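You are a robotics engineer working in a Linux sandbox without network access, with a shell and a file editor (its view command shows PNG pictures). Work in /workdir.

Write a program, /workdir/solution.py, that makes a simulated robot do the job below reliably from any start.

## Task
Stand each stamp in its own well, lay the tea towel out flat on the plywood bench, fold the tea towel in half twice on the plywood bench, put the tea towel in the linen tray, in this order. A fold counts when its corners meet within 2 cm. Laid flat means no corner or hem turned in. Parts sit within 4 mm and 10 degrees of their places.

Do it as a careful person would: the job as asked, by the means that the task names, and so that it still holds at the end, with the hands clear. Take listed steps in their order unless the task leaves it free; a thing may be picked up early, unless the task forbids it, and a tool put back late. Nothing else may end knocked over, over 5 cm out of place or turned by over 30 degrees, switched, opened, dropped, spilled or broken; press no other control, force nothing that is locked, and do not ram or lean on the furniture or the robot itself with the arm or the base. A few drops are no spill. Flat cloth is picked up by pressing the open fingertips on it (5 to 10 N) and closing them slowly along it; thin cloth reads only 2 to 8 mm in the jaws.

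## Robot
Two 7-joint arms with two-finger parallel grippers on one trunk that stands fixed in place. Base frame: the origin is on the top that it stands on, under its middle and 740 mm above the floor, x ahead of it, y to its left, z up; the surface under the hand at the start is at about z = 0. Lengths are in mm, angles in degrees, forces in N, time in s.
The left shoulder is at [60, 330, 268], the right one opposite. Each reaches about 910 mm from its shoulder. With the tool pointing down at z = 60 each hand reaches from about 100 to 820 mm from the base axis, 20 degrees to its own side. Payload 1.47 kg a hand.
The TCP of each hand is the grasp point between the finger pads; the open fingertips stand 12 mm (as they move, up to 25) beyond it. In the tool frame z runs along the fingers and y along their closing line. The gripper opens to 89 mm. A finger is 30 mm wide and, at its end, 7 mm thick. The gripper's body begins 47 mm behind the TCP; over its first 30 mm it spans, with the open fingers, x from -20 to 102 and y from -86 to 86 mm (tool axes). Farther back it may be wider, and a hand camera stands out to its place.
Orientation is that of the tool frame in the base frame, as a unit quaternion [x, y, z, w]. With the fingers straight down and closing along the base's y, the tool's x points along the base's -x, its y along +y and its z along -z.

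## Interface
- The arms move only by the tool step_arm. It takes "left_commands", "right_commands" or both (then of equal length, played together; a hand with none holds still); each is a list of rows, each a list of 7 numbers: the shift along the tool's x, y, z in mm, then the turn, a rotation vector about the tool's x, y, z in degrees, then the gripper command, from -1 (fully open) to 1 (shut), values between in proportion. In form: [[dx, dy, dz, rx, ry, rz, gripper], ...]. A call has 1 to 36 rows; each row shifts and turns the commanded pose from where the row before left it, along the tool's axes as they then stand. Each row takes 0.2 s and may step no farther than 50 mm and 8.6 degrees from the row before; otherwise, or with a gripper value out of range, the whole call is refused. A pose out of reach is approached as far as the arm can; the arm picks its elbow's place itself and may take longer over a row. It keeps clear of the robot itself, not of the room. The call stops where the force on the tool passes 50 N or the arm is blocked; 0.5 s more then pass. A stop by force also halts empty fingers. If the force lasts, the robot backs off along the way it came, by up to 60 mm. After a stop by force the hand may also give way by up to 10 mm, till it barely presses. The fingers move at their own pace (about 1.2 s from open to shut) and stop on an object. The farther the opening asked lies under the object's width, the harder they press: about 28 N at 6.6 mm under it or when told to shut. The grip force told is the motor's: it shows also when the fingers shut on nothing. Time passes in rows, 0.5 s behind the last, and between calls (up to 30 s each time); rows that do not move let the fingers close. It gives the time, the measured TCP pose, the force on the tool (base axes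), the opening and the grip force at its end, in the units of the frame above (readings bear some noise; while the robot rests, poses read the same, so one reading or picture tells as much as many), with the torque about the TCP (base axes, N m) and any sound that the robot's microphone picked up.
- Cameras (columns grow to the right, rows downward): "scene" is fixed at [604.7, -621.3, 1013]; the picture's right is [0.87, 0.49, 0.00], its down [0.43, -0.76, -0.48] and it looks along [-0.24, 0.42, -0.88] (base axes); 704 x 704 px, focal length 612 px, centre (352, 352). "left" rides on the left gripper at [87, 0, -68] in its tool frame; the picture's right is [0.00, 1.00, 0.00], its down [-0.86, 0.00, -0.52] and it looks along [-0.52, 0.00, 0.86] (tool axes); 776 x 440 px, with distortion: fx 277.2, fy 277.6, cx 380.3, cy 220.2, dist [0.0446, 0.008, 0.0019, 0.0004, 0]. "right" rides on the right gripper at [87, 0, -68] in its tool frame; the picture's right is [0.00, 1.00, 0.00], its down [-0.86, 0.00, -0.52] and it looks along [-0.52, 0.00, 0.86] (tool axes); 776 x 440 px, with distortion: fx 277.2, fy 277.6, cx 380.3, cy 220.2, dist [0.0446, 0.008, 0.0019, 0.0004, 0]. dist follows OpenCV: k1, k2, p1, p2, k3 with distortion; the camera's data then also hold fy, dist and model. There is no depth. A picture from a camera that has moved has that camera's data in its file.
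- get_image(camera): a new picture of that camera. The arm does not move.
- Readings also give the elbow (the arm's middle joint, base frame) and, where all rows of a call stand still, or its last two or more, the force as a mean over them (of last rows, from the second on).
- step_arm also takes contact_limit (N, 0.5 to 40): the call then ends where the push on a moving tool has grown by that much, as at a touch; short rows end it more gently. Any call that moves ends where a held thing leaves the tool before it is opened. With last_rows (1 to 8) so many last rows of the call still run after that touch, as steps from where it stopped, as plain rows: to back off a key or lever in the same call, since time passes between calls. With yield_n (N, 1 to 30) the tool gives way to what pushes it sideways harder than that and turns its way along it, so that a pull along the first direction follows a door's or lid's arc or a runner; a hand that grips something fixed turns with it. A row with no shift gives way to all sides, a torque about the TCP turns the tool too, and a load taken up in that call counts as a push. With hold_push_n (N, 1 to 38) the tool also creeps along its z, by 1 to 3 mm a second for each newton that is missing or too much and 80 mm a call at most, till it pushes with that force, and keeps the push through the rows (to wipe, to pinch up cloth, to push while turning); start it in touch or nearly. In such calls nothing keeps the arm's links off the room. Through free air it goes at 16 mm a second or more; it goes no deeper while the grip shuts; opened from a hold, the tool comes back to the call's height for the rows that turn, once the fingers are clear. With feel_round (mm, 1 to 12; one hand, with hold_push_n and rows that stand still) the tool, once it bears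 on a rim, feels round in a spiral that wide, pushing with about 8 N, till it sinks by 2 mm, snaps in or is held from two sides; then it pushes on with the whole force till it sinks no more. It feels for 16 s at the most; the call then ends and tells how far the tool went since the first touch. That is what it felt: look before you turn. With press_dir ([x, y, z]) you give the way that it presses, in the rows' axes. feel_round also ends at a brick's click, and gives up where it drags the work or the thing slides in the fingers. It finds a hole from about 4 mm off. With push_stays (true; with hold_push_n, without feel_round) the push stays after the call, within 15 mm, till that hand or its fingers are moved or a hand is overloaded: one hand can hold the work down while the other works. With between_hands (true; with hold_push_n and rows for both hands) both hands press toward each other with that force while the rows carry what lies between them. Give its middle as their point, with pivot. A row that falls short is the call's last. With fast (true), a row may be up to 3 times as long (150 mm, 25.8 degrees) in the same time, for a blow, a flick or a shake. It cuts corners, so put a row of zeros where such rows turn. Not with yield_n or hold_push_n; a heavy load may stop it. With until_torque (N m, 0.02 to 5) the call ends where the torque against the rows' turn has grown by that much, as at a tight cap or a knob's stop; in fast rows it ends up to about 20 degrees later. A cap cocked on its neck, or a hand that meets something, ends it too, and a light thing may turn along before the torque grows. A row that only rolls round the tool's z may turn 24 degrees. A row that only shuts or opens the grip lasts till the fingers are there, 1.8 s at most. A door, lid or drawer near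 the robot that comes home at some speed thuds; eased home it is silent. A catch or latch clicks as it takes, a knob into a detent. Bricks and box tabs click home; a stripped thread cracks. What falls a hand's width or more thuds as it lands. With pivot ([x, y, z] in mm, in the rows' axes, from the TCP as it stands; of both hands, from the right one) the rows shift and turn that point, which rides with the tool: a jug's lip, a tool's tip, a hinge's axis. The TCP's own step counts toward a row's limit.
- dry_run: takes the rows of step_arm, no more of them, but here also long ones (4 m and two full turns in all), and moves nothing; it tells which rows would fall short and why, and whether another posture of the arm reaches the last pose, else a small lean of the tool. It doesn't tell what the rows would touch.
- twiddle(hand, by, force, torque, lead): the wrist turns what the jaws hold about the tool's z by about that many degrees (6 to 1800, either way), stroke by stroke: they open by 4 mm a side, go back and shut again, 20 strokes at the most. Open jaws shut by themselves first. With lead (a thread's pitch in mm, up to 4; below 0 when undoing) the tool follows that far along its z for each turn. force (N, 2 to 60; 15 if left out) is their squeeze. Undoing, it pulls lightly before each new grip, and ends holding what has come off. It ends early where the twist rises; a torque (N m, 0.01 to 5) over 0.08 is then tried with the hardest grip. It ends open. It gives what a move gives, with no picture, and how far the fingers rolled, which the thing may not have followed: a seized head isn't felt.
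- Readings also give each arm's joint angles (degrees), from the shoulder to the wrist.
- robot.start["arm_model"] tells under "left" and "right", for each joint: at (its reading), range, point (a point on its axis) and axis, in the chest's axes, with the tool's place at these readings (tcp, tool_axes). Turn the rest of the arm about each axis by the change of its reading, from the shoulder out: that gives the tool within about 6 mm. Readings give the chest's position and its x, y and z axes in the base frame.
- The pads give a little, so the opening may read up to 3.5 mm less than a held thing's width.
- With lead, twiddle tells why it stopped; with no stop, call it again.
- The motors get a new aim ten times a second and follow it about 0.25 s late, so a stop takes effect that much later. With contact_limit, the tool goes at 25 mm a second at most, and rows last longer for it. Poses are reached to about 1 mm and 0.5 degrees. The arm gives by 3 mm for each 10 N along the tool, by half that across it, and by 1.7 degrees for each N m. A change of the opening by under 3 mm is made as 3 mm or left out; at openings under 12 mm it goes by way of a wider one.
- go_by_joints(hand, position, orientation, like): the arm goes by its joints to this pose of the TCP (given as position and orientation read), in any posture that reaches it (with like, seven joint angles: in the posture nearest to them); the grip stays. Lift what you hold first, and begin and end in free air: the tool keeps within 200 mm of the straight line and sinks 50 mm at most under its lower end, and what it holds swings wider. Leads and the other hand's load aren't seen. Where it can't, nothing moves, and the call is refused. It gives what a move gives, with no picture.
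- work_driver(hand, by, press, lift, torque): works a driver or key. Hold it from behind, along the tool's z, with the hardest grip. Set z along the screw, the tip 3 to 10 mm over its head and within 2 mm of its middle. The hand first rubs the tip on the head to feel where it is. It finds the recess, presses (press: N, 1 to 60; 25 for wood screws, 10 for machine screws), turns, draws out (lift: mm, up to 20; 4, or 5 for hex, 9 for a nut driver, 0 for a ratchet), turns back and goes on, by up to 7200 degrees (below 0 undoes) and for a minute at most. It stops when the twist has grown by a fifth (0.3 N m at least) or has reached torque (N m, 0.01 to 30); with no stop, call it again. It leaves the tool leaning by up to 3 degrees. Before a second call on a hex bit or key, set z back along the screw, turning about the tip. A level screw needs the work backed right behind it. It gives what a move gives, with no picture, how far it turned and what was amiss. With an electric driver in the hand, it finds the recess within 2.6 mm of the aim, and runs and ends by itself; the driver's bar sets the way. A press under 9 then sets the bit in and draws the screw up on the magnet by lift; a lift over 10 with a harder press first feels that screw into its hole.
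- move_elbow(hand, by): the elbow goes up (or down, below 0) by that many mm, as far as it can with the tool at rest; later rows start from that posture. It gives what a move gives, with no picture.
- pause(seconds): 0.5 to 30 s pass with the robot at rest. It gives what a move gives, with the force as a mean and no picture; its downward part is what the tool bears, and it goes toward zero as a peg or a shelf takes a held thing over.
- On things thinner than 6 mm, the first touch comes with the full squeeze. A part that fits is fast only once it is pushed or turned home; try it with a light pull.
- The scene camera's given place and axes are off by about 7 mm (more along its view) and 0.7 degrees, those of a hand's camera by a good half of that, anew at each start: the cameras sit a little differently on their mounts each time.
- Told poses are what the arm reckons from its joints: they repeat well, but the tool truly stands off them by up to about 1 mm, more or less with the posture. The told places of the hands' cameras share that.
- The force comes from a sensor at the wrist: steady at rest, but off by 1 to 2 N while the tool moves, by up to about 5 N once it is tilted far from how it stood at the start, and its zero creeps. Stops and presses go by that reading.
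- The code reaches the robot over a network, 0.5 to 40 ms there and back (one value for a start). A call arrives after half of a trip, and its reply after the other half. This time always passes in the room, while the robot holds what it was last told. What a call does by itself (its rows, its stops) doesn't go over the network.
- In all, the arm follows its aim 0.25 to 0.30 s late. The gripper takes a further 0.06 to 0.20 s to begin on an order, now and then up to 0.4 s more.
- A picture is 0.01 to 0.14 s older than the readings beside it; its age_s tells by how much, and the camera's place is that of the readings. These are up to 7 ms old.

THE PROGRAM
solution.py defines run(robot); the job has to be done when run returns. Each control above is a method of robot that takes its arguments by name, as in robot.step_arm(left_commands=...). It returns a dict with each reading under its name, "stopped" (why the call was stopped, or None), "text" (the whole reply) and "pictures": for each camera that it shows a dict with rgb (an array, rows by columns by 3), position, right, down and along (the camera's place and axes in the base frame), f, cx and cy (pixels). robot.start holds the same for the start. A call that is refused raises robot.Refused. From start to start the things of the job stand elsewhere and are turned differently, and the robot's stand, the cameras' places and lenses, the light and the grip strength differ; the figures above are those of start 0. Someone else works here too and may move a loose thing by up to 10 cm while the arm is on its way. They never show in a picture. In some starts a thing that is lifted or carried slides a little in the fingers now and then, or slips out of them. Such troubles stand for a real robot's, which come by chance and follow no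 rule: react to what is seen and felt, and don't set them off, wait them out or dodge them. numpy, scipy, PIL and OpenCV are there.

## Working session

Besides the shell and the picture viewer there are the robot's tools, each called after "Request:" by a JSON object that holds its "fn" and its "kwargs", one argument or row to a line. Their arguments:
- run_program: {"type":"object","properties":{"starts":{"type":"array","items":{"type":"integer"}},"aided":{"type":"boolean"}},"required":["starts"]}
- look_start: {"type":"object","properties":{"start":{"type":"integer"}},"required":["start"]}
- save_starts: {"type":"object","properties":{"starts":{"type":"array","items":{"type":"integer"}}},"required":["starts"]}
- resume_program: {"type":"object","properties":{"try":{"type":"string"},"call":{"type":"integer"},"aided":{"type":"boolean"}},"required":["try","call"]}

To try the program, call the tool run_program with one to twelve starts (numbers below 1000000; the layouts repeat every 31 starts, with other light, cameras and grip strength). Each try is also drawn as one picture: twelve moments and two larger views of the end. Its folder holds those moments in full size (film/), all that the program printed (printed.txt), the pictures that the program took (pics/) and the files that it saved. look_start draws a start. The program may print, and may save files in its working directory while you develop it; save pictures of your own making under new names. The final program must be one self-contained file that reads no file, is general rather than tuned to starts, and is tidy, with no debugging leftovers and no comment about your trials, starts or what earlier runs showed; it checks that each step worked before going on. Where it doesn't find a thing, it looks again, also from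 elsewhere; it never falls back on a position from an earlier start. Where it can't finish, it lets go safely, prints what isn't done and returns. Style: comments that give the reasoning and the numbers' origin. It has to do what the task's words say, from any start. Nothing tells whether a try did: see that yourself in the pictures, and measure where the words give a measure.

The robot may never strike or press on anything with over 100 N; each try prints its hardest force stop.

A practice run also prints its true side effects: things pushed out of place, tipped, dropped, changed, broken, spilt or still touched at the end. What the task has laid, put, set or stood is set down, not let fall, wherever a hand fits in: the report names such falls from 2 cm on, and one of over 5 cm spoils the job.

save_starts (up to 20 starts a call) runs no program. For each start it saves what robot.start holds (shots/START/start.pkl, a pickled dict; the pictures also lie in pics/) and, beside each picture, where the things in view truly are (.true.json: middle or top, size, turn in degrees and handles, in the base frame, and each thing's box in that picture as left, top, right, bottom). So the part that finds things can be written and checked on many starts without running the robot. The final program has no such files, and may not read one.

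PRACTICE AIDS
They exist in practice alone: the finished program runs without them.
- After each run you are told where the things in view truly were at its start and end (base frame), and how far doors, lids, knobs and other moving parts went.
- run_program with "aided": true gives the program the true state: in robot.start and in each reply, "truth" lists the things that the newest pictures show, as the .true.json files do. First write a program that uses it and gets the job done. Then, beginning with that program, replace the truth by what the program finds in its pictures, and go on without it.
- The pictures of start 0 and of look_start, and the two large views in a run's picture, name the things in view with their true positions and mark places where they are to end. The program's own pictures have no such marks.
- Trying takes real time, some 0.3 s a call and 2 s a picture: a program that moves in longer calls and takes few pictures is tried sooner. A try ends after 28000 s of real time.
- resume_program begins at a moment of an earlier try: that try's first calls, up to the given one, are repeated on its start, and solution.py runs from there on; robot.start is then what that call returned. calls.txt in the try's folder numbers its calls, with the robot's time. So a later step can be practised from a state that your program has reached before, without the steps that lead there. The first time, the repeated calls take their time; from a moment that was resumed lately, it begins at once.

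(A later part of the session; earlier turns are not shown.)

```bash
cd /workdir; cat src/60_stamps.py; cat x2/r1.py x2/res.py bx.sh br.sh build.sh
```

```text
# ---------------------------------------------------------------- standing the stamps in their wells

HANDLE_OPENING = 32.0   # 7 mm of air on each side of the handle
GRIP_HEIGHT = 31.0      # the fingertips end just above the barrel's lower end
BIAS = 0.0  #DBG
CARRY = 140.0           # a carried stamp's foot passes 15 mm above those that stand in the wells


def handle_candidates(views, k, board):
    """Places, the likeliest first, at which several views agree that there is a lump of colour k."""
    grid = Grid(board[0] - 400, board[0] + 400, 4.0)
    lumps = [cv2.GaussianBlur(cv2.morphologyEx(view.colour(k), cv2.MORPH_OPEN, np.ones((5, 5))), (0, 0), 3)
             for view in views]
    heights, layers = np.array([11.0, 21.0, 31.0, 42.0, 53.0, 65.0]), []
    for z in heights:
        votes = np.sort([grid.draw(view, lump, z) for view, lump in zip(views, lumps)], 0)
        layers.append(cv2.GaussianBlur(votes[-2], (0, 0), 1.0))
    # The towel's print has the same colours, so places near the board come first.
    best = np.max(layers, 0) / (1 + np.maximum(box_distance(grid.xy, board), 0) / 100)
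    height = heights[np.argmax(layers, 0)]
    for _ in range(4):
        cell = np.unravel_index(best.argmax(), best.shape)
        if best[cell] > 0.06:
            yield np.array([*grid.xy[cell], height[cell]])
        best[np.linalg.norm(grid.xy - grid.xy[cell], axis=-1) < 28] = 0


class StampJob:
    """The left hand stands the stamps in their wells."""

    def __init__(self, arms):
        self.arms, self.holder, self.board, self.stamps = arms, None, None, {}
        self.seated = set()

    # ---- looking

    def look_down(self, point, height, yaw, pitch=20.0, opening=WIDE):
        """A picture with the camera about over a point."""
        aim = pose([0, 0, height], yaw, opening, pitch)
        aim[:2] = point - (tool_axes(aim) @ CAMERA)[:2]
        self.arms.travel(LEFT, aim, CARRY)
        return self.arms.look(LEFT)

    def find_holder(self):
        """Find the holder from high up, and calibrate the camera on it."""
        for place in ([480, 280], [560, 100], [620, 330], [480, -100]):
            view = self.look_down(place, 300, -180, 14)
            rough = spot_holder(view, np.subtract(place, [100, 0]), 220, range(-180, 180, 6))
            if rough.score < 0.4:
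                continue
            # The hand shifts as well as turns, or a turn of the camera about the tool wouldn't show.
            views = []
            for yaw, shift in ((-180, [35, 0]), (-270, [45, -10]), (-90, [45, 25]), (-180, [110, 0])):
                self.arms.travel(LEFT, pose([*rough.middle + shift, 150 + shift[0] / 2], yaw, WIDE), CARRY)
                views.append(self.arms.look(LEFT))
            result = calibrate(views, rough)
            if result:
                self.arms.mount[LEFT], self.holder = result
                self.board = self.holder.point([BOARD_AHEAD, 0]), self.holder.yaw, BOARD_SIZE
                note("mount", result[0], self.holder.place, calibrate.rms)  #DBG
                return
        raise Trouble("the stamp holder wasn't found")

    def on_board(self, ahead, left):
        return self.board[0] + turned([ahead, left], self.board[1])

    def grounds(self, point):
        """The heights on which a stamp with its handle over this point can rest."""
        board, holder = (box_distance(point, box) for box in (self.board, self.holder.box))
        return ([0.0] * int(board > -45) + [BOARD_TOP] * int(board < 45 and holder > -45)
                + [WELL_FLOOR, HOLDER_TOP] * int(holder < 20))

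    def measure(self, views, k, near):
        stamp = measure_stamp(views, k, near, self.grounds(near))
        note("  measure", NAMES[k], near, stamp and (stamp.base, round(stamp.tilt), round(stamp.fit, 2)))  #DBG
        return stamp if stamp and stamp.fit > 0.85 else None

    def survey(self, wanted):
        """Find these stamps, with two pictures side by side; then from other places, if any is missing."""
        missing = set(wanted)
        for k in wanted:
            self.stamps.pop(k, None)
        for ahead, left, height in ((90, 0, 230), (30, -30, 300), (100, -200, 230), (0, 40, 200)):
            views = [self.look_down(self.on_board(ahead, left + side), height, -180) for side in (65, -65)]
            for k in sorted(missing):
                found = (self.measure(views, k, near) for near in handle_candidates(views, k, self.board))
                stamp = next((stamp for stamp in found if stamp), None)
                if stamp:
                    self.stamps[k] = stamp
                    missing.remove(k)
            if not missing:
                break

    def in_well(self, k, turn=0.0):
        return Stamp(k, [*self.holder.well(k), WELL_FLOOR], spin([0, 0, self.holder.yaw + turn]))

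    def look_at_holder(self, span):
        """Two pictures of the holder, side by side, and its place anew: it may have been pushed."""
        views = [self.look_down(self.holder.point([75, side]), 190, -180, 14, self.arms.pose(LEFT)[6])
                 for side in (-45, 45)]
        yaws = self.holder.yaw + np.arange(-span / 3, span / 3 + 1, 4)
        found = spot_holder(views[0], self.holder.middle, span, yaws)
        note("holder", found.place, found.score)  #DBG
        if found.score < 0.3:
            raise Trouble("the stamp holder isn't where it was")
        self.holder = refine_holder(refine_holder(found, views[0]), views[1])
        return views

    def check_wells(self):
        """The stamps whose handles show upright over their wells, and at the height of a seated one."""
        views, seated = self.look_at_holder(120), set()
        heights = np.array([0.0, 2.0, 6.0, 8.0, 10.0])
        for k in range(8):
            fits = [self.in_well(k).moved(np.array([0, 0, up, 0, 0, 0])).evidence(views, True, level_shifts(2, 1)).max()
                    for up in heights]
            note("  well", NAMES[k], np.round(np.array(fits) * 100))  #DBG
            if max(fits) > 0.3 and heights[np.argmax(fits)] < 4:
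                seated.add(k)
        return seated

    def close_look(self, k, yaw):
        """Measure a stamp from near by; the second picture is taken right over it, at this yaw."""
        near, views = self.stamps[k].handle, []
        side = yaw - 70 * np.sign(yaw - easy_yaw(LEFT, near))
        for way in (side, yaw):
            self.arms.travel(LEFT, pose(near + [0, 0, 72], way, HANDLE_OPENING + 16), near[2] + 72)
            views.append(self.arms.look(LEFT))
        stamp = self.measure(views, k, near)
        if stamp is None:
            raise Trouble("the %s stamp is no longer where it was" % NAMES[k])
        self.stamps[k] = stamp
        compare(stamp)  #DBG
        return stamp

    # ---- choosing how to take hold

    def finger_room(self, k, point, yaw):
        """The air between the open fingers at a point and the other stamps' handles."""
        box = point[:2], yaw, (30, HANDLE_OPENING + 26)
        return min([box_distance(other.handle, box) - BARREL_RADIUS
                    for other in self.stamps.values() if other.k != k], default=99.0)

    def yaw_cost(self, point, yaw):
        """Low for a wrist near the middle of its range, with the camera not out beyond the board's
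        left side, where the wall is."""
        camera = point[:2] - 110 * heading(yaw)
        outward = turned(camera - self.board[0], -self.board[1])[1] - 220
        wrist = abs(yaw - easy_yaw(LEFT, point))
        return wrist / 30 + max(wrist - 140, 0) + max(outward, 0) / 5

    def lean_at(self, well):
        """The elbow has no room left with the wrist nearer than 260 mm to the shoulder, and would swing
        out toward the wall. Each degree of lean takes the wrist 4.3 mm farther away."""
        return float(np.clip((260 - np.linalg.norm(well - SHOULDER[LEFT])) / 4.3, 0, 16))

    def choose_yaws(self, stamp):
        """The hand's yaw at the stamp and at its well."""
        k, well, options = stamp.k, self.holder.well(stamp.k), []
        least = nearest(self.holder.yaw - bearing(stamp.axes[:, 0]), 0, SYMMETRY[k])
        for yaw in range(-360, 1, 10):
            room = self.finger_room(k, stamp.handle, yaw)
            for turn in least + SYMMETRY[k] * np.arange(-2, 3):
                askew = abs(yaw + turn - easy_yaw(LEFT, well)) * self.lean_at(well) / 100
                options.append((self.yaw_cost(stamp.handle, yaw) + self.yaw_cost(well, yaw + turn)
                                + askew + abs(turn) / 60 + max(12 - room, 0), yaw, yaw + turn))
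        return min(options)[1:]

    # ---- handling

    def in_tool(self, stamp):
        here = self.arms.pose(LEFT)
        axes = tool_axes(here)
        return Stamp(stamp.k, (stamp.base - here[:3]) @ axes, axes.T @ stamp.axes)

    def in_base(self, held):
        here = self.arms.pose(LEFT)
        axes = tool_axes(here)
        return Stamp(held.k, here[:3] + axes @ held.base, axes @ held.axes)

    def grasp(self, stamp, grip):
        """Take the stamp by its barrel. Returns it as it lies in the tool's axes."""
        self.arms.go({LEFT: [changed(grip, back=45), changed(grip, back=30)]})
        if self.arms.move({LEFT: [grip]}, 5.0, contact_limit=5):
            raise Trouble("the fingers met something on the way to the %s stamp" % NAMES[stamp.k])
        self.arms.grip({LEFT: 0.0})
        self.check_hold()
        held = self.in_tool(stamp)
        return held.moved(np.array([0, -held.handle[1], 0, 0, 0, 0]))  # the jaws centre the barrel

    def check_hold(self):
        if not 13 < self.arms.width(LEFT) < 21:  # the barrel is 18 mm, and the pads give
            raise Trouble("no handle in the jaws")

    def carrying(self, held, target, about_yaw):
        """The hand's pose that puts a held stamp where `target` is."""
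        axes = target.axes @ held.axes.T
        return pose_of(target.base - axes @ held.base, axes, about_yaw, 0.0)

    def set_down(self, aim, beyond=4.0):
        """Lower the held stamp till it touches, at most a little beyond a pose. Returns how far above it."""
        self.arms.move({LEFT: [changed(aim, up=-beyond)]}, 3.0, contact_limit=3)
        return self.arms.pose(LEFT)[2] - aim[2]

    def release(self):
        self.arms.grip({LEFT: HANDLE_OPENING})
        here = self.arms.pose(LEFT)
        self.arms.move({LEFT: [changed(here, up=40) if here[4] < 25 else changed(here, back=45)]}, 25.0)

    def sight(self, held):
        """Over the well, one picture shows the held stamp and the rims, so errors of the camera cancel.
        Returns the stamp as it now lies in the tool, where it may have slid."""
        view, stamp = self.arms.look(LEFT), self.in_base(held)
        remember(held=(held.k, held.base, held.axes), holder=self.holder.place, mount=self.arms.mount[LEFT], hand=self.arms.pose(LEFT), seated=set(self.seated))  #DBG
        stamp = fit_held(stamp, view, tool_axes(self.arms.pose(LEFT)))
        for other in [stamp] + [self.in_well(k) for k in self.seated]:
            other.cover(view)
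        holder = refine_holder(self.holder, view, (4, 3, 2, 1.5, 1.5))
        note("  sight", self.in_tool(stamp).base - held.base, holder.place - self.holder.place, round(holder.score, 2))  #DBG
        if holder.score < 0.2:
            return None
        self.holder = holder
        return self.in_tool(stamp)

    def rub_in(self, aim, radius):
        """Lead the foot round a small circle on the rim, pressing lightly, so that it drops in."""
        here = self.arms.pose(LEFT)
        circle = [here + [*radius * heading(deg), 0, 1.5 * np.sin(np.radians(3 * deg)), 0, 0, 0]
                  for deg in range(0, 390, 30)]
        down = np.round([0, 0, -1] @ tool_axes(here), 3).tolist()
        self.arms.step({LEFT: [here] * 2 + circle + [here]}, hold_push_n=4, press_dir=down)
        return self.arms.pose(LEFT)[2] - aim[2]

    def insert(self, held, yaw):
        """Bring the held stamp into its well, with the hand at about this yaw."""
        k, tries = held.k, 0

        def well_pose():
            turn = bearing((tool_axes(pose([0, 0, 0], yaw, 0, *self.lean)) @ held.axes)[:, 0]) - self.holder.yaw
            return self.carrying(held, self.in_well(k, nearest(0, turn, SYMMETRY[k])), yaw)

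        above = HOLDER_TOP - WELL_FLOOR + 10  # room for a stamp that slid down in the fingers
        self.arms.travel(LEFT, changed(well_pose(), up=above), CARRY)
        for _ in range(7):
            self.check_hold()
            before, seen = well_pose(), self.sight(held)
            if seen is None:
                self.look_at_holder(120)
                self.arms.travel(LEFT, changed(well_pose(), up=above), CARRY)
                continue
            held = seen
            aim = well_pose()
            aim[0] += BIAS  #DBG
            self.arms.go({LEFT: [changed(aim, up=HOLDER_TOP - WELL_FLOOR + 3)]}, 10.0)
            if np.abs(aim - before)[:6].max() > 2.5:
                continue  # a big correction is worth another look
            short = self.set_down(aim)
            note(NAMES[k], "above", round(short, 1), self.arms.force(LEFT), self.arms.now["left_elbow"])  #DBG
            for radius in (1.0, 1.8) if tries < 2 else (1.4, 2.6, 3.4):
                if short > 4.5:
                    short = self.rub_in(aim, radius)
                    note("   rubbed", radius, round(short, 1))  #DBG
                    if short < 8.5:
                        short = self.set_down(aim)
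                        note("   then", round(short, 1))  #DBG
            if short <= 4.5:  # on the rim, the rubber would hang 8 mm short at the least
                return
            tries += 1
            self.arms.go({LEFT: [changed(aim, up=HOLDER_TOP - WELL_FLOOR + 5)]}, 10.0)
        self.put_aside(held)
        raise Trouble("the %s stamp didn't go into its well" % NAMES[k])

    def put_aside(self, held):
        """Stand the held stamp on the free board, to take hold of it anew."""
        stamp = self.in_base(held)
        target = Stamp(held.k, [*self.free_spot(held.k), BOARD_TOP], spin([0, 0, bearing(stamp.axes[:, 0])]))
        aim = self.carrying(held, target, self.arms.pose(LEFT)[3])
        self.arms.travel(LEFT, changed(aim, up=15), CARRY)
        self.set_down(aim, 8.0)

    def seat(self, k):
        """Take a standing or leaning stamp from above and put it into its well."""
        yaw, _ = self.choose_yaws(self.stamps[k])
        stamp = self.close_look(k, yaw)
        if stamp.tilt > 45:
            return
        yaw, well_yaw = self.choose_yaws(stamp)
        up = spin([0, 0, -yaw]) @ stamp.axis
        self.lean = -self.lean_at(self.holder.well(k)), 0.0
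        grip = pose([0, 0, 0], yaw, HANDLE_OPENING, np.degrees(np.arctan2(up[0], up[2])), -np.degrees(np.arcsin(up[1])))
        axes = tool_axes(grip) @ spin([0, self.lean[0], 0])
        grip = pose_of(stamp.point([0, 0, GRIP_HEIGHT]) - TIP * axes[:, 2], axes, yaw, HANDLE_OPENING)
        self.insert(self.grasp(stamp, grip), well_yaw)
        self.release()
        self.seated.add(k)
        del self.stamps[k]

    def free_spot(self, k):
        """The place on the board, ahead of the holder, that is farthest from the other stamps."""
        spots = [self.on_board(ahead, left) for ahead in (100, 120, 80) for left in (0, -40, 40)]
        others = [other.handle[:2] for other in self.stamps.values() if other.k != k]
        return max(spots, key=lambda spot: min([100, *[np.linalg.norm(spot - other) for other in others]]))

    def lying_grip(self, stamp, yaw, lean):
        """Fingers astride a lying barrel, their lowest corner 2.5 mm above the ground.
        Leaning, that corner goes near the barrel's end, so the other one clears the foot."""
        grip = pose([0, 0, 0], yaw, HANDLE_OPENING - 2, -lean)
        axes = tool_axes(grip)
        lowest = axes @ [15.0 if lean else 0.0, 0, TIP]
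        grip[:3] = [*stamp.point([0, 0, 45 if lean else 40])[:2], stamp.ground + 2.5] - lowest
        return grip

    def lay_ready(self, k):
        """Lay a lying stamp on the free board with its handle to the left, where the hand has room to lean."""
        stamp = self.stamps[k]
        way = bearing(stamp.axis)
        spot, ready = self.free_spot(k), self.board[1] + 90
        _, yaw, end_yaw = min((self.yaw_cost(stamp.handle, way + 180 * i) + self.yaw_cost(spot, ready + 180 * j),
                               way + 180 * i, ready + 180 * j)
                              for i in range(-3, 2) for j in range(-3, 2) if (i + j) % 2 == 0)
        stamp = self.close_look(k, yaw)
        if stamp.tilt < 45:
            return
        yaw = nearest(bearing(stamp.axis), yaw, 180)
        held = self.grasp(stamp, self.lying_grip(stamp, yaw, 0))
        shift = [*spot - stamp.handle[:2], BOARD_TOP - stamp.ground]
        target = stamp.moved(np.r_[shift, 0, 0, end_yaw - yaw])
        aim = self.carrying(held, target, end_yaw)
        self.arms.travel(LEFT, changed(aim, up=8), CARRY - 20)
        self.check_hold()
        note("lay", self.set_down(aim))  #DBG
        self.release()
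        self.stamps[k] = target

    def stand_up(self, k):
        """Take the lying stamp with the hand leaning 35 degrees toward the handle's end, which keeps the
        camera 15 mm off the board, and swing it over to the other side till the stamp stands."""
        yaw = nearest(bearing(self.stamps[k].axis) + 180, -90)
        stamp = self.close_look(k, yaw)
        if stamp.tilt < 45:
            return
        yaw = nearest(bearing(stamp.axis) + 180, yaw)
        held = self.grasp(stamp, self.lying_grip(stamp, yaw, 35))
        axes = spin(unit(np.cross(stamp.axis, [0, 0, 1])) * stamp.tilt) @ stamp.axes
        target = Stamp(k, [*self.free_spot(k), BOARD_TOP], axes)
        aim = self.carrying(held, target, yaw)
        self.arms.travel(LEFT, changed(aim, up=8), 100)
        self.check_hold()
        picture(self.arms, "scene")  #DBG
        note("stand", self.set_down(aim), self.arms.now["left_elbow"], self.arms.now["left_joint angles"])  #DBG
        self.release()
        self.arms.travel(LEFT, pose(target.handle + [0, 0, 80], yaw, HANDLE_OPENING), CARRY)
        self.stamps[k] = target

    def is_ready(self, stamp):
        return (np.linalg.norm(stamp.handle[:2] - self.free_spot(stamp.k)) < 30
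                and abs(nearest(bearing(stamp.axis) - self.board[1] - 90, 0)) < 25)

    def run(self):
        """Seat all stamps, and check them. Returns the names of those that aren't in their wells."""
        self.find_holder()
        self.survey(range(8))
        for k in self.stamps: compare(self.stamps[k])  #DBG
        checks = 0
        for _ in range(45):
            if not self.stamps:
                self.seated = self.check_wells()
                checks += 1
                if len(self.seated) == 8 or checks > 3:
                    break
                self.survey(set(range(8)) - self.seated)
                continue
            # Standing stamps first: that frees the board for standing the lying ones up.
            stamp = min(self.stamps.values(), key=lambda s: (s.tilt > 45, s.tilt > 45 and not self.is_ready(s), s.k))
            try:
                if stamp.tilt < 45:
                    self.seat(stamp.k)
                elif self.is_ready(stamp):
                    self.stand_up(stamp.k)
                else:
                    self.lay_ready(stamp.k)
            except Trouble as trouble:
                say("TROUBLE", NAMES[stamp.k], trouble, self.arms.pose(LEFT))  #DBG
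                self.arms.look(LEFT)  #DBG
                self.release()
                self.survey(set(range(8)) - self.seated)
        say("seated", len(self.seated), self.arms.now["time"])  #DBG
        return [NAMES[k] for k in range(8) if k not in self.seated]
def job(robot):
    T=resumed(robot,2);A,C=T.arms,T.cloth;c=shape(T,"flat")
    i,j=min(((0,2),(1,3)),key=lambda p:np.linalg.norm(c[p[0]]-c[p[1]]));i,j=(i,j) if c[i,1]>c[j,1] else (j,i);first=True
    for force,by in ((6,8),(10,12),(13,20),(13,20)):
        u=unit(c[i]-c[j]);pts={LEFT:c[i]-48*u,RIGHT:c[j]+48*u}
        P=lambda h,d:tip_pose(h,at_height(pts[h]+SIDE[h]*d*u,LAYER+finger_length(30)-TIP-2),nearest(bearing(u),easy_yaw(h,pts[h]),180),30,level=True)
        g={h:P(h,0) for h in SIDE}
        if first: C.hover(g)
        else: A.go({h:[changed(g[h],up=30)] for h in SIDE})
        first=False;C.press(g,force);dz={h:A.pose(h)[2]-g[h][2] for h in SIDE}
        for part in (0.5,1):
            A.step({h:[changed(P(h,by*(part-.5+.5*min(k/4,1))),up=dz[h]) for k in range(1,8)] for h in SIDE},hold_push_n=force);say("EXP pull",force,by*part,[A.force(h) for h in SIDE],A.now["stopped"])
        shape(T,"pulled");A.move({h:[changed(A.pose(h),up=32)] for h in SIDE},10.0);c=shape(T,"after")
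    C.park(SIDE);T.look();shape(T,"end")

KNOWN={2:([2.6,-1.5,-1.7,-0.4,0,0.1],(406,305),([418,-412],-9),-85,-15),3:([4.7,-2.5,6.4,-0.1,0.2,0.2],(406,205),([364,-493],-9),-35,-115),20:([-2.4,-2,-2.3,0.1,0.3,0.1],(456,255),([424,-460],-15),-137,-65)}
def resumed(robot,s):
    arms=Arms(robot);m,b,t,shift,lane=KNOWN[s];arms.mount[LEFT]=np.array(m,float);b=np.array(b,float)
    T=TowelJob(arms,[(b,0.0,BOARD_SIZE),(b-[70,0],0.0,HOLDER_SIZE)]);T.tray=(np.array(t[0],float),t[1],TRAY_SIZE);T.tray_shift=shift;T.lane=lane;T.front=b[0]+199;T.clear_lane=lambda:None
    return T
def shape(T,tag):
    snap(T.arms,tag,"scene");c=own4();d=lambda i,j:np.linalg.norm(c[i]-c[j]);say("EXP",tag,"s %.1f"%((d(0,2)-d(1,3))*535/616),I([d(0,1),d(2,3),d(0,3),d(1,2)]),I(c),T.arms.now["time"]);return c[:,:2]
#!/bin/sh
# bx.sh 'VAR dict'
cd /workdir; (cat src/*.py x2/ident.py; echo "VAR=$1") > solution.py; python3 -m py_compile solution.py
#!/bin/sh
cd /workdir; (cat src/*.py x2/res.py x2/$1.py; echo "VAR=${2:-0}") > solution.py; python3 -m py_compile solution.py
#!/bin/sh
# build.sh [final]
cd /workdir
if [ "$1" = final ]; then cat src/*.py | python3 -c "
import sys
out=[];dedent=None
for l in sys.stdin.read().split('\n'):
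    if l.endswith('#DBG'): continue
    out.append(l)
print('\n'.join(out).rstrip())" > solution.py
else cat src/*.py > solution.py; fi
python3 -m py_compile solution.py && wc -l solution.py
```

```bash
cd /workdir; for s in 0 1 2 3 7 12 20 27; do echo "== $s"; grep -E "^(EXP (lay|F1|F2|T|apex)|flat\?|TROUBLE|END)" runs/029_start$s/notes.txt | head -34 | cut -c1-170; done
```

```text
== 0
flat? inf 9 False 0.41 [-30,-69,-330,-305]
flat? inf 30 False 0.79 [-292,-51,-31,-285]
flat? 62.3 35 True 0.99 [24,-416,-414,19]
flat? 4.1 35 False 1.0 [-19,-458,-456,-19]
EXP apex 10 [[-20,115],[-22,-193]] true [[-1,-1],[0,0]] side -22
EXP lay [15,15] 1 side -22 over [-31,28] (5, '[-4,-12]') low 5 [[0,1],[0,4]]
EXP apex 10 [[-20,115],[-22,-193]] true [[-1,-1],[0,0]] side -22
EXP lay [15,15] 0 side -22 over [-13,11] (5, '[-2,-3]') low 5 [[9,1],[-9,3]]
EXP apex 10 [[-9,114],[-34,-193]] true [[-1,0],[0,-1]] side -22
EXP lay [5,5] 0 side -22 over [-18,1] (5, '[-9,-3]') low 6 [[9,0],[-10,4]]
EXP apex 10 [[2,113],[-46,-192]] true [[-1,0],[0,-1]] side -22
EXP lay [24,6] 0 side -22 over [-16,8] (5, '[-5,-3]') low 5 [[8,-1],[-9,5]]
EXP apex 10 [[11,111],[-56,-190]] true [[-1,0],[0,-1]] side -22
EXP lay [35,5] 0.5 side -22 over [-22,34] (5, '[4,-11]') low 5 [[1,0],[2,3]]
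EXP apex 10 [[11,111],[-56,-190]] true [[-1,0],[0,-1]] side -22
EXP lay [40,-15] 0.5 side -22 over [-19,34] (5, '[6,-11]') low 5 [[3,-2],[1,3]]
EXP apex 10 [[11,111],[-56,-191]] true [[-1,0],[0,0]] side -22
EXP lay [40,-15] 0.5 side -22 over [-18,37] (5, '[8,-11]') low 4 [[1,1],[2,3]]
EXP apex 10 [[11,111],[-56,-191]] true [[-1,0],[0,0]] side -22
EXP lay [40,-15] 0.5 side -22 over [-15,37] (5, '[9,-10]') low 4 [[1,1],[1,3]]
EXP F1 left [3,-3,2] right [28,11,19]
EXP F1seen [330,232] upper-outline [[29,14],[-6,-1]] lengths [211,214] [221,220]
TROUBLE 1 the fingers didn't get hold of the tea towel
EXP F1seen [333,231] upper-outline [[-2,1],[-4,-1]] lengths [229,217] [221,220]
EXP apex 6 [[-254,-20],[-263,-238]] true [[3,-3],[196,51]] side 9
EXP lay [15,15] 1 side 9 over False (0, 0) low 2 [[17,-1],[-20,4]]
EXP apex 6 [[-233,-24],[-280,-238]] true [[2,-4],[187,20]] side 9
EXP lay [15,15] 0 side 9 over False (0, 0) low 2 [[26,-9],[-19,7]]
EXP apex 6 [[-202,-39],[-299,-235]] true [[1,-4],[197,-30]] side 9
EXP lay [5,5] 0 side 9 over False (0, 0) low 2 [[29,-22],[-13,5]]
EXP apex 6 [[-174,-66],[-314,-234]] true [[0,-3],[140,165]] side 9
EXP lay [11,19] 0 side 9 over False (0, 0) low 2 [[13,-17],[-10,4]]
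EXP F2 D [2,-1,-1] A [54,-2,-1] B [-96,-179,23] MAX 233
TROUBLE 2 the tea towel doesn't lie folded
== 1
flat? inf 9 False 0.4 [-128,-198,-432,-364]
flat? inf 20 False 0.77 [-290,-60,-42,-280]
flat? 63.9 35 True 1.0 [25,-414,-424,15]
flat? 6.0 35 False 1.0 [-18,-458,-468,-30]
EXP apex 10 [[-24,133],[-6,-176]] true [[0,-2],[-1,-1]] side 22
EXP lay [15,15] 1 side 22 over [16,-40] (5, '[-15,16]') low 5 [[0,1],[-1,4]]
EXP apex 10 [[-23,133],[-7,-177]] true [[0,-2],[1,0]] side 22
EXP lay [15,15] 0 side 22 over [-3,-23] (5, '[-14,9]') low 5 [[-10,1],[9,5]]
EXP apex 10 [[-32,133],[3,-175]] true [[0,-2],[-1,-1]] side 22
EXP lay [5,5] 0 side 22 over [-4,-27] (5, '[-17,9]') low 7 [[-10,0],[9,6]]
EXP apex 10 [[-42,132],[11,-174]] true [[0,-2],[0,-1]] side 22
EXP lay [6,24] 0 side 22 over [-3,-23] (5, '[-14,8]') low 5 [[-10,-1],[8,5]]
EXP apex 10 [[-51,130],[21,-171]] true [[1,-1],[0,-2]] side 22
EXP lay [17,40] 0.5 side 22 over [26,-20] (5, '[0,15]') low 5 [[-1,0],[0,3]]
EXP apex 10 [[-52,130],[22,-171]] true [[0,-1],[0,-1]] side 22
EXP lay [1,40] 0.5 side 22 over [27,-26] (5, '[-2,14]') low 5 [[-1,1],[-1,3]]
EXP apex 10 [[-52,130],[22,-171]] true [[1,-1],[0,-1]] side 22
EXP lay [-12,40] 0.5 side 22 over [21,-27] (5, '[-4,13]') low 5 [[0,0],[0,2]]
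EXP apex 10 [[-52,130],[22,-172]] true [[1,-1],[-1,0]] side 22
EXP lay [-15,40] 0.5 side 22 over [22,-28] (5, '[-5,13]') low 5 [[-1,1],[-1,3]]
EXP F1 left [4,-5,0] right [-16,-4,1]
EXP F1seen [327,218] upper-outline [[4,-13],[2,20]] lengths [208,229] [219,221]
EXP apex 6 [[-273,84],[-291,-133]] true [[2,-2],[16,202]] side 6
EXP lay [15,15] 1 side 6 over [-1,-14] (3, '[-8,-16]') low 1 False
EXP apex 6 [[-286,85],[-276,-134]] true [[2,-2],[-11,203]] side 6
EXP lay [15,15] 0 side 6 over [-11,-10] (3, '[-11,-14]') low 1 False
EXP apex 6 [[-297,84],[-263,-133]] true [[2,-2],[-31,200]] side 6
EXP lay [5,5] 0 side 6 over [-17,-21] (3, '[-19,-12]') low 2 [[-8,-1],[12,1]]
EXP apex 6 [[-306,82],[-250,-130]] true [[2,-2],[-51,196]] side 6
EXP lay [13,17] 0 side 6 over [-8,-13] (3, '[-11,-10]') low 1 False
EXP apex 6 [[-314,79],[-239,-126]] true [[2,-2],[-69,189]] side 6
EXP lay [24,32] 0.5 side 6 over [7,-1] (2, '[4,-11]') low 0 False
EXP apex 5 [[-323,76],[-224,-121]] true [[2,-2],[-92,181]] side 6
EXP lay [19,30] 0.5 side 6 over [2,-2] (2, '[1,-8]') low 0 False
== 2
flat? inf 5 False 0.4 [-122,-180,-428,-376]
flat? inf 16 False 0.59 [-130,-192,-460,-380]
flat? inf 20 False 0.75 [-266,-54,-46,-278]
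flat? 76.6 35 True 1.0 [28,-408,-422,17]
flat? 4.1 35 False 1.0 [-18,-456,-472,-36]
EXP apex 10 [[-14,63],[-11,-246]] true [[-1,-1],[1,0]] side 17
EXP lay [12,12] 0.5 side 17 over [2,-32] (5, '[-17,7]') low 5 [[-6,1],[5,3]]
EXP apex 10 [[-19,62],[-4,-247]] true [[-1,0],[1,2]] side 17
EXP lay [21,39] 0.5 side 17 over [19,-21] (5, '[-3,6]') low 5 [[-5,0],[4,4]]
EXP apex 10 [[-24,63],[1,-246]] true [[-1,-1],[0,1]] side 17
EXP lay [13,40] 0.5 side 17 over [28,-17] (5, '[4,10]') low 5 [[-2,0],[0,3]]
EXP apex 10 [[-26,62],[3,-246]] true [[-1,0],[0,1]] side 17
EXP lay [-5,40] 0.5 side 17 over [30,-19] (5, '[3,11]') low 5 [[-2,1],[-1,4]]
EXP F1 left [21,-1,0] right [-7,3,1]
EXP F1seen [331,223] upper-outline [[-1,-6],[0,3]] lengths [212,228] [217,220]
EXP apex 6 [[-269,24],[-289,-195]] true [[-2,6],[13,201]] side 5
EXP lay [14,14] 0.5 side 5 over [-31,-27] (3, '[-29,-7]') low 3 [[-12,0],[18,-5]]
EXP apex 6 [[-279,24],[-278,-196]] true [[-2,6],[-6,201]] side 5
EXP lay [40,40] 0.5 side 5 over [4,-4] (3, '[0,-8]') low 1 False
EXP F2 D [0,-25,0] A [-8,-15,3] B [-8,-10,3] MAX 25
EXP F2seen [222,160] [25, 5, 16, 18, 13, 13]
EXP T D [-17,-3,1] A [-12,-9,3] B [-4,-19,3] MAX 20
END None 576.5
== 3
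flat? inf 9 False 0.4 [-91,-139,-396,-351]
flat? inf 27 False 0.78 [-297,-49,-47,-264]
flat? 33.0 35 True 1.0 [21,-417,-417,17]
flat? 7.0 35 False 0.99 [-23,-459,-458,-19]
EXP apex 10 [[-6,11],[-16,-296]] true [[-2,0],[1,0]] side -27
EXP lay [12,12] 0.5 side -27 over [-29,19] (5, '[-7,-10]') low 5 [[3,1],[-3,4]]
EXP apex 10 [[-2,11],[-19,-296]] true [[-2,0],[0,-1]] side -27
EXP lay [30,6] 0.5 side -27 over [-25,28] (5, '[-1,-10]') low 5 [[3,1],[-2,4]]
EXP apex 10 [[1,11],[-22,-296]] true [[-2,0],[1,-1]] side -27
EXP lay [40,-9] 0.5 side -27 over [-20,37] (5, '[7,-11]') low 4 [[1,1],[0,3]]
EXP apex 10 [[2,11],[-23,-296]] true [[-2,0],[1,-1]] side -27
EXP lay [40,-15] 0.5 side -27 over [-21,36] (5, '[6,-11]') low 4 [[0,1],[0,3]]
EXP F1 left [-3,-6,3] right [21,0,4]
EXP F1seen [332,227] upper-outline [[0,1],[-1,-4]] lengths [231,214] [219,221]
EXP apex 6 [[-258,-86],[-281,-305]] true [[-2,-4],[27,212]] side 2
EXP lay [14,14] 0.5 side 2 over False (0, 0) low 3 [[10,1],[-12,7]]
EXP F2 D [5,3,-2] A [12,12,3] B [-161,-177,-2] MAX 256
TROUBLE 2 the tea towel doesn't lie folded
flat? inf 4 False 0.29 [-258,-106,-252,-247]
flat? inf None False 0.27 [-163,-131,-246,-243]
flat? inf None False 0.2 [-301,-187,-232,-235]
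flat? inf None False 0.25 [-297,-257,-217,-222]
flat? inf 4 False 0.29 [-259,-285,-201,-205]
flat? inf 5 False 0.32 [-163,-169,-112,-111]
flat? inf None False 0.26 [-163,-110,-37,-94]
flat? inf 4 True 0.3 [-145,-75,5,-48]
flat? inf 5 True 0.29 [-141,-19,26,-42]
flat? inf 4 True 0.32 [-131,-34,-8,-24]
flat? inf None False 0.21 [-39,-39,89,-28]
flat? inf None True 0.19 [-7,-29,93,-16]
flat? inf None True 0.24 [-139,-121,38,-13]
flat? inf 4 True 0.26 [-183,-62,79,14]
TROUBLE 0 the tea towel couldn't be laid flat
flat? inf 5 True 0.28 [-154,-51,87,37]
== 7
flat? inf 6 False 0.41 [-128,-172,-432,-400]
flat? inf 15 False 0.61 [-128,-182,-462,-400]
flat? inf 30 False 0.77 [-296,-44,-46,-368]
flat? 67.1 35 True 1.0 [25,-412,-420,14]
flat? 8.2 35 False 1.0 [-22,-458,-468,-34]
EXP apex 10 [[-8,2],[-23,-305]] true [[-3,-3],[-2,-2]] side -26
EXP lay [12,12] 0.5 side -26 over [-37,14] (5, '[-14,-9]') low 5 [[5,1],[-5,3]]
EXP apex 10 [[-3,1],[-29,-306]] true [[-3,-2],[-2,-1]] side -26
EXP lay [38,13] 0.5 side -26 over [-30,32] (5, '[-2,-10]') low 5 [[4,-1],[-2,4]]
EXP apex 10 [[1,1],[-30,-306]] true [[-3,-2],[-2,-1]] side -26
EXP lay [40,-3] 0.5 side -26 over [-30,36] (5, '[0,-11]') low 5 [[4,-2],[-1,3]]
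EXP apex 10 [[1,1],[-32,-306]] true [[-3,-2],[-2,-1]] side -26
EXP lay [40,-15] 0.5 side -26 over [-30,36] (5, '[0,-11]') low 5 [[5,-2],[-1,4]]
EXP F1 left [-13,2,11] right [21,5,0]
EXP F1seen [335,225] upper-outline [[-2,5],[-10,-8]] lengths [234,209] [219,221]
EXP apex 6 [[-264,-92],[-259,-313]] true [[4,-4],[-4,206]] side -7
EXP lay [14,14] 0.5 side -7 over [-15,-10] (3, '[-12,20]') low 3 [[20,10],[-4,5]]
EXP apex 6 [[-264,-92],[-260,-312]] true [[3,-4],[-3,205]] side -7
EXP lay [30,28] 0.5 side -7 over [-1,7] (3, '[3,19]') low 1 False
EXP apex 6 [[-263,-92],[-261,-312]] true [[4,-4],[-1,204]] side -7
EXP lay [29,23] 0.5 side -7 over [-6,6] (3, '[0,18]') low 2 [[10,7],[-7,7]]
EXP apex 6 [[-263,-92],[-261,-312]] true [[4,-4],[0,204]] side -7
EXP lay [32,20] 0.5 side -7 over [-4,5] (3, '[2,16]') low 2 [[7,8],[-5,7]]
EXP F2 D [-4,11,-3] A [-1,23,-1] B [-12,-19,12] MAX 45
EXP F2seen [225,160] [45, 12, 23, 34, 12, 24]
EXP T D [-91,-124,-9] A [30,-23,-6] B [7,-3,11] MAX 157
END None 590.1
== 12
flat? inf 10 False 0.41 [-112,-142,-402,-390]
flat? inf 28 False 0.77 [-310,-50,-50,-310]
TROUBLE 0 the fingers didn't get hold of the tea towel
flat? inf 30 True 0.83 [-286,27,30,-306]
flat? inf 30 False 0.85 [-342,-30,-20,-334]
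TROUBLE 0 the fingers didn't get hold of the tea towel
flat? 77.7 34 True 0.86 [-332,29,29,-332]
flat? inf 30 False 0.89 [-360,-28,-24,-380]
flat? 76.8 35 True 1.0 [34,-404,-412,26]
flat? 4.6 35 False 1.0 [-22,-460,-466,-28]
EXP apex 10 [[-7,35],[-26,-277]] true [[0,1],[1,5]] side -21
EXP lay [12,12] 0.5 side -21 over [-30,8] (5, '[-13,-7]') low 5 [[4,1],[-4,4]]
EXP apex 10 [[-2,35],[-30,-278]] true [[-1,1],[0,5]] side -21
EXP lay [35,16] 0.5 side -21 over [-21,19] (5, '[-3,-7]') low 5 [[5,1],[-3,3]]
EXP apex 10 [[2,34],[-34,-278]] true [[-2,2],[0,6]] side -21
EXP lay [40,7] 0.5 side -21 over [-22,24] (5, '[-1,-8]') low 5 [[4,0],[-1,4]]
EXP apex 10 [[5,34],[-37,-278]] true [[-1,1],[0,6]] side -21
EXP lay [40,-6] 0.5 side -21 over [-26,24] (5, '[-3,-9]') low 5 [[2,0],[0,4]]
EXP F1 left [-14,2,2] right [23,4,4]
EXP F1seen [335,226] upper-outline [[1,0],[-9,-8]] lengths [229,208] [219,219]
EXP apex 6 [[-259,-50],[-274,-268]] true [[0,-1],[10,205]] side -1
EXP lay [14,14] 0.5 side -1 over False (1, '[2,37]') low 2 [[-5,3],[-2,3]]
EXP F2 D [-3,10,-2] A [11,15,1] B [-180,-162,-2] MAX 261
TROUBLE 2 the tea towel doesn't lie folded
flat? inf 5 False 0.28 [-272,-94,-258,-262]
flat? inf 6 False 0.31 [-230,-74,-196,-200]
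TROUBLE 0 stopped in row 3 (right hand): the held thing left the tool; the commanded pose is now the measured one
flat? inf 4 False 0.31 [-232,-68,-196,-202]
flat? inf None True 0.27 [-98,-60,-90,-92]
flat? inf None True 0.26 [-62,-54,-66,-64]
flat? inf None True 0.27 [-54,-52,-66,-64]
flat? inf None True 0.26 [-44,-26,-56,-54]
flat? inf None True 0.25 [-74,-24,-52,-54]
flat? inf None True 0.27 [-100,-34,-42,-44]
== 20
flat? inf 7 False 0.41 [-59,-109,-368,-337]
flat? inf 11 False 0.6 [-59,-153,-427,-338]
TROUBLE 0 stopped in row 13 (left hand): the arm was blocked (forearm on something outside); the commanded pose is now the measure
flat? inf 20 False 0.71 [-342,-81,-56,-300]
flat? 62.2 35 True 0.98 [21,-414,-417,12]
flat? 4.2 35 False 0.99 [-24,-456,-460,-22]
EXP apex 10 [[-26,35],[-11,-274]] true [[-1,-3],[-2,1]] side 24
EXP lay [12,12] 0.5 side 24 over [11,-37] (5, '[-16,12]') low 5 [[-5,2],[2,3]]
EXP apex 10 [[-29,35],[-7,-274]] true [[-2,-3],[-2,1]] side 24
EXP lay [16,40] 0.5 side 24 over [37,-23] (5, '[4,14]') low 5 [[-2,1],[-2,3]]
EXP apex 10 [[-30,35],[-6,-275]] true [[-1,-3],[-2,2]] side 24
EXP lay [-7,40] 0.5 side 24 over [32,-25] (5, '[1,14]') low 5 [[-1,1],[-2,3]]
EXP apex 10 [[-30,35],[-6,-274]] true [[-2,-2],[-2,1]] side 24
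EXP lay [-15,40] 0.5 side 24 over [34,-26] (4, '[-4,11]') low 5 [[-1,1],[-2,3]]
EXP F1 left [13,2,4] right [-24,5,0]
EXP F1seen [331,217] upper-outline [[1,-9],[4,14]] lengths [211,232] [221,222]
EXP apex 6 [[-276,-13],[-289,-231]] true [[0,-4],[15,200]] side 5
EXP lay [14,14] 0.5 side 5 over [-24,-26] (3, '[-25,-12]') low 2 [[28,1],[14,3]]
EXP apex 6 [[-288,-14],[-275,-232]] true [[0,-4],[-10,200]] side 5
EXP lay [40,40] 0.5 side 5 over [4,0] (3, '[2,-11]') low 2 [[2,1],[-14,1]]
EXP F2 D [-3,-21,-3] A [-1,-17,4] B [0,-7,4] MAX 21
EXP F2seen [221,171] [21, 10, 18, 15, 8, 9]
EXP T D [-35,-113,-12] A [4,-12,15] B [21,-19,4] MAX 118
END None 596.9
== 27
flat? inf 5 False 0.4 [-102,-152,-400,-354]
flat? inf 8 False 0.47 [-102,-160,-356,-354]
flat? inf 14 False 0.57 [-110,-168,-378,-366]
flat? inf 12 False 0.57 [-114,-222,-382,-366]
flat? inf 20 False 0.78 [-296,-54,-46,-312]
flat? 65.1 35 True 1.0 [28,-410,-424,14]
flat? 7.0 35 False 1.0 [-14,-454,-470,-32]
EXP apex 10 [[-20,94],[-6,-214]] true [[1,2],[0,4]] side 19
EXP lay [15,15] 1 side 19 over [20,-42] (5, '[-14,11]') low 5 [[-1,1],[-1,3]]
EXP apex 10 [[-20,94],[-5,-214]] true [[1,2],[0,4]] side 19
EXP lay [15,15] 0 side 19 over [-4,-21] (5, '[-13,2]') low 5 [[-12,1],[12,5]]
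EXP apex 10 [[-33,94],[7,-212]] true [[1,2],[0,4]] side 19
EXP lay [5,5] 0 side 19 over [-4,-25] (5, '[-15,2]') low 8 [[-13,0],[10,6]]
EXP apex 10 [[-46,92],[18,-209]] true [[1,2],[0,3]] side 19
EXP lay [7,23] 0 side 19 over [-2,-21] (5, '[-13,3]') low 5 [[-12,-1],[10,6]]
EXP apex 10 [[-58,90],[30,-206]] true [[1,2],[0,3]] side 19
EXP lay [17,40] 0.5 side 19 over [27,-20] (5, '[2,9]') low 5 [[-4,0],[2,3]]
EXP apex 10 [[-61,89],[34,-204]] true [[1,2],[0,3]] side 19
EXP lay [0,40] 0.5 side 19 over [28,-25] (5, '[-1,9]') low 5 [[-2,0],[0,2]]
EXP apex 10 [[-62,89],[36,-204]] true [[1,1],[-1,4]] side 19
EXP lay [-15,40] 0.5 side 19 over [25,-23] (5, '[0,11]') low 5 [[-1,1],[-1,3]]
EXP apex 10 [[-63,88],[38,-204]] true [[1,2],[-1,4]] side 19
EXP lay [-15,40] 0.5 side 19 over [30,-24] (4, '[-4,9]') low 5 [[-2,0],[-1,3]]
EXP F1 left [21,-7,5] right [-16,0,9]
EXP F1seen [332,229] upper-outline [[4,-10],[-4,1]] lengths [211,233] [219,221]
EXP apex 6 [[-268,48],[-290,-171]] true [[3,13],[16,204]] side 7
EXP lay [15,15] 1 side 7 over [-16,-36] (3, '[-25,-7]') low 2 [[27,-12],[23,-9]]
EXP apex 6 [[-277,49],[-280,-171]] true [[3,14],[-2,204]] side 7
EXP lay [15,15] 0 side 7 over [-28,-27] (3, '[-28,-2]') low 2 [[34,-9],[18,-4]]
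EXP apex 6 [[-281,48],[-273,-171]] true [[3,15],[-11,204]] side 7
EXP lay [5,5] 0 side 7 over [-38,-32] (3, '[-35,-2]') low 3 [[-1,3],[-1,5]]
EXP apex 6 [[-284,48],[-267,-171]] true [[3,14],[-19,203]] side 7
EXP lay [12,18] 0 side 7 over [-25,-30] (3, '[-27,-1]') low 2 [[38,-6],[17,-4]]
EXP apex 6 [[-288,48],[-262,-171]] true [[2,14],[-27,203]] side 7
```

```bash
cd /workdir; grep -E "^EXP" runs/030_start2/notes.txt | cut -c1-200; cat x2/ident.py | cut -c1-300; cat f5.py | head -60
```

```text
EXP flat s 22.2 [438,436,308,307] [[587,86,1],[149,88,1],[133,-219,1],[569,-221,1]] 244.3
EXP pull 6 4.0 [array([2.5, 0.2, 7.9]), array([-0.9,  1.2,  5.5])] None
EXP pull 6 8 [array([ 1.9, -1. ,  5.3]), array([-2.2,  0.5,  7. ])] None
EXP pulled s 3.6 [439,440,314,313] [[581,88,1],[142,93,2],[135,-220,1],[575,-226,1]] 261.1
EXP after s 8.6 [436,440,313,310] [[582,87,1],[146,91,1],[134,-219,1],[574,-226,1]] 262.7
EXP pull 10 6.0 [array([ 1.8, -1.6, 10. ]), array([-1.6,  0.9,  9.1])] None
EXP pull 10 12 [array([ 1.7, -1.2, 12.4]), array([-2.7,  2.3,  9.6])] None
EXP pulled s -25.1 [435,438,314,313] [[573,84,1],[138,95,2],[146,-218,1],[584,-230,1]] 270.9
EXP after s -14.4 [420,433,311,306] [[575,78,1],[155,89,1],[149,-217,1],[582,-233,1]] 272.5
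EXP pull 13 10.0 [array([ 3.9, -1.4, 13.6]), array([-3.6,  1.6, 13.2])] None
EXP pull 13 20 [array([ 4.7, -3. , 15.3]), array([-4.4,  3.3, 13. ])] None
EXP pulled s -60.1 [432,436,313,312] [[572,72,1],[141,96,2],[164,-215,1],[599,-240,1]] 280.7
EXP after s -29.1 [407,428,307,304] [[573,70,1],[166,90,2],[161,-214,1],[588,-237,1]] 283.4
EXP pull 13 10.0 [array([ 1.7, -1.3, 15. ]), array([-2.7,  1.4, 12.1])] None
EXP pull 13 20 [array([ 4.8, -4. , 12.1]), array([-4.5,  3.7, 13.3])] None
EXP pulled s -64.7 [431,435,314,313] [[581,66,1],[151,100,2],[170,-212,1],[604,-247,1]] 291.3
EXP after s -27.0 [410,429,306,304] [[595,54,1],[186,87,2],[171,-217,1],[599,-252,1]] 294.1
EXP end s -27.0 [410,429,306,304] [[595,54,1],[186,87,2],[171,-217,1],[599,-252,1]] 303.4

IDENT={3: [401, 231, 1017, -207, 912], 39: [389, 252, 1029, -99, 926], 23: [349, 179, 933, 74, 915], 33: [356, 296, 916, -531, 750], 8: [383, 260, 1053, 54, 892], 5: [465, 357, 1419, -312, 1543], 17: [417, 201, 398, -921, 790], 35: [384, 259, 1372, 170, 1568], 26: [471, 399, 1056, -300, 829], 27: [4
def ident(robot): return min(IDENT,key=lambda s:np.abs(np.array(IDENT[s])-(list(robot.start["left_position"])[:2]+list(robot.start["pictures"]["scene"]["position"]))).sum())
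from fake import *
import traceback
V='-p' in sys.argv
G['say']=G['note']=(print if V else lambda *a:None)
W={}
def shapes_of(sheet,marks): return np.column_stack([sheet.point(marks[:,:2]),marks[:,2],np.ones(len(marks))*1.1])
class Seen:
    def __init__(s):
        s.shapes=W['shapes'].copy();s.places=s.shapes[:,:2];s.known=np.ones(len(s.places),bool);s.shares=s.shapes[:,3];c=W['out'];s.overhangs=c[:,0].max()>W['F']-8
        m,_,y=cv2.minAreaRect(np.float32(c));y=nearest(y,0,90);s.box=np.array(m),y,np.ptp(turned(c,-y),axis=0)
    def box_end(s,a): c=W['out'];c=c[np.argsort(-a*c[:,0])[:2]];return c[np.argsort(-c[:,1])]
    def hem(s,col): return s.box_end(1 if s.places[5*col,0]>s.places[17,0] else -1)
    def flatness(s): W['n']+=1;return 99 if W['n']<3 else 3
def put(sheet,marks,low,high): W['shapes']=shapes_of(sheet,marks);W['out']=sheet.point(np.array([low,[low[0],high[1]],high,[high[0],low[1]]],float))
sl=Cloth.slide
def slide(s,points,yaw,opening,layers,legs,marks):
    X['name']='slide%d'%layers;sl(s,points,yaw,opening,layers,legs,marks);m=np.mean(list(points.values()),0);d=np.sum(legs,0)
    W['shapes'][:,:2]=m+d[:2]+turned(W['shapes'][:,:2]-m,d[2]);W['out']=m+d[:2]+turned(W['out']-m,d[2])
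Cloth.slide=slide
TowelJob.look=lambda s,ahead=390.,layers=1:(s.look_down(LEFT,np.array([ahead,s.lane]),-270,480 if layers==1 else 430),Seen())[1]
def ft(s): s.look_down(RIGHT,W['tray'][0],-90);s.tray=(W['tray'][0]+[0,s.tray_shift],*W['tray'][1:])
TowelJob.find_tray=ft
A.look=lambda s,h:None;A.force=lambda s,h:np.zeros(3)
G['whole_shapes']=lambda v,l:W['shapes'];G['snap']=lambda a,tag,c:tw_(tag);G['picture']=G['jaws']=G['order']=G['report']=lambda *a:None
lo=TowelJob.lay_over
def lay(s,guess,lying,held,way,st,layers):
    X['name']='lay%d'%layers;P=s.pattern;g=Sheet(guess.middle+[5,12],guess.yaw+2,guess.face);top=sheet_through(held[0],g.point(lying[0]),1)
    W['shapes']=np.vstack([shapes_of(g,lying[1]),shapes_of(top,held[1])]);lo(s,guess,lying,held,way,st,layers)
    if layers==1: put(top,P.part((1,3),(-2,2)),[0,-154],[219,154])
    else: put(top,P.part((-3,-1),(-2,-1)),[-219,-154],[0,0])
    X['name']='after%d'%layers
TowelJob.lay_over=lay
def tw_(tag,**k):
    if tag=='low': X['name']='low';put(Sheet([W['F']+15-219,W['T'].lane],2,-1),PRINT,-TOWEL/2,TOWEL/2)
    if tag=='held': X['name']='held'
    if tag=='overtray': X['name']='tray'
G['tw']=tw_
st=A.step
def step(s,paths,**o):
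    st(s,paths,**o)
    for h in paths: E.append(s.k[h].elbow*[1,SIDE[h],1])
A.step=step
for s in (range(31) if sys.argv[1]=='all' else map(int,sys.argv[1].split(','))):
    E=[];t=truth(s);b=np.array(t['stamp board']['centre'][:2]);a=A();tr=t['linen tray'];X['name']='start'
    T=TowelJob(a,[(b,0.0,BOARD_SIZE),(b-[70,0],0.0,HOLDER_SIZE)]);W.update(T=T,n=0,F=b[0]+199,tray=(np.array((tr.get('top') or tr['centre'])[:2]),nearest(tr['yaw']+90,0,180),TRAY_SIZE));T.front=W['F']
    put(Sheet([W['F']-25-219,-70],6,1),PRINT,-TOWEL/2,TOWEL/2);X['rounds']=1
    print('start',s);r=T.run();T.cloth.park(SIDE);print('   ',r,'lane',int(T.lane),'shift',round(T.tray_shift),'rows',a.rowsn,'elbow x min',int(np.min(E,0)[0]),'y max',int(np.max(E,0)[1]),'wall',b[1]+355)
```

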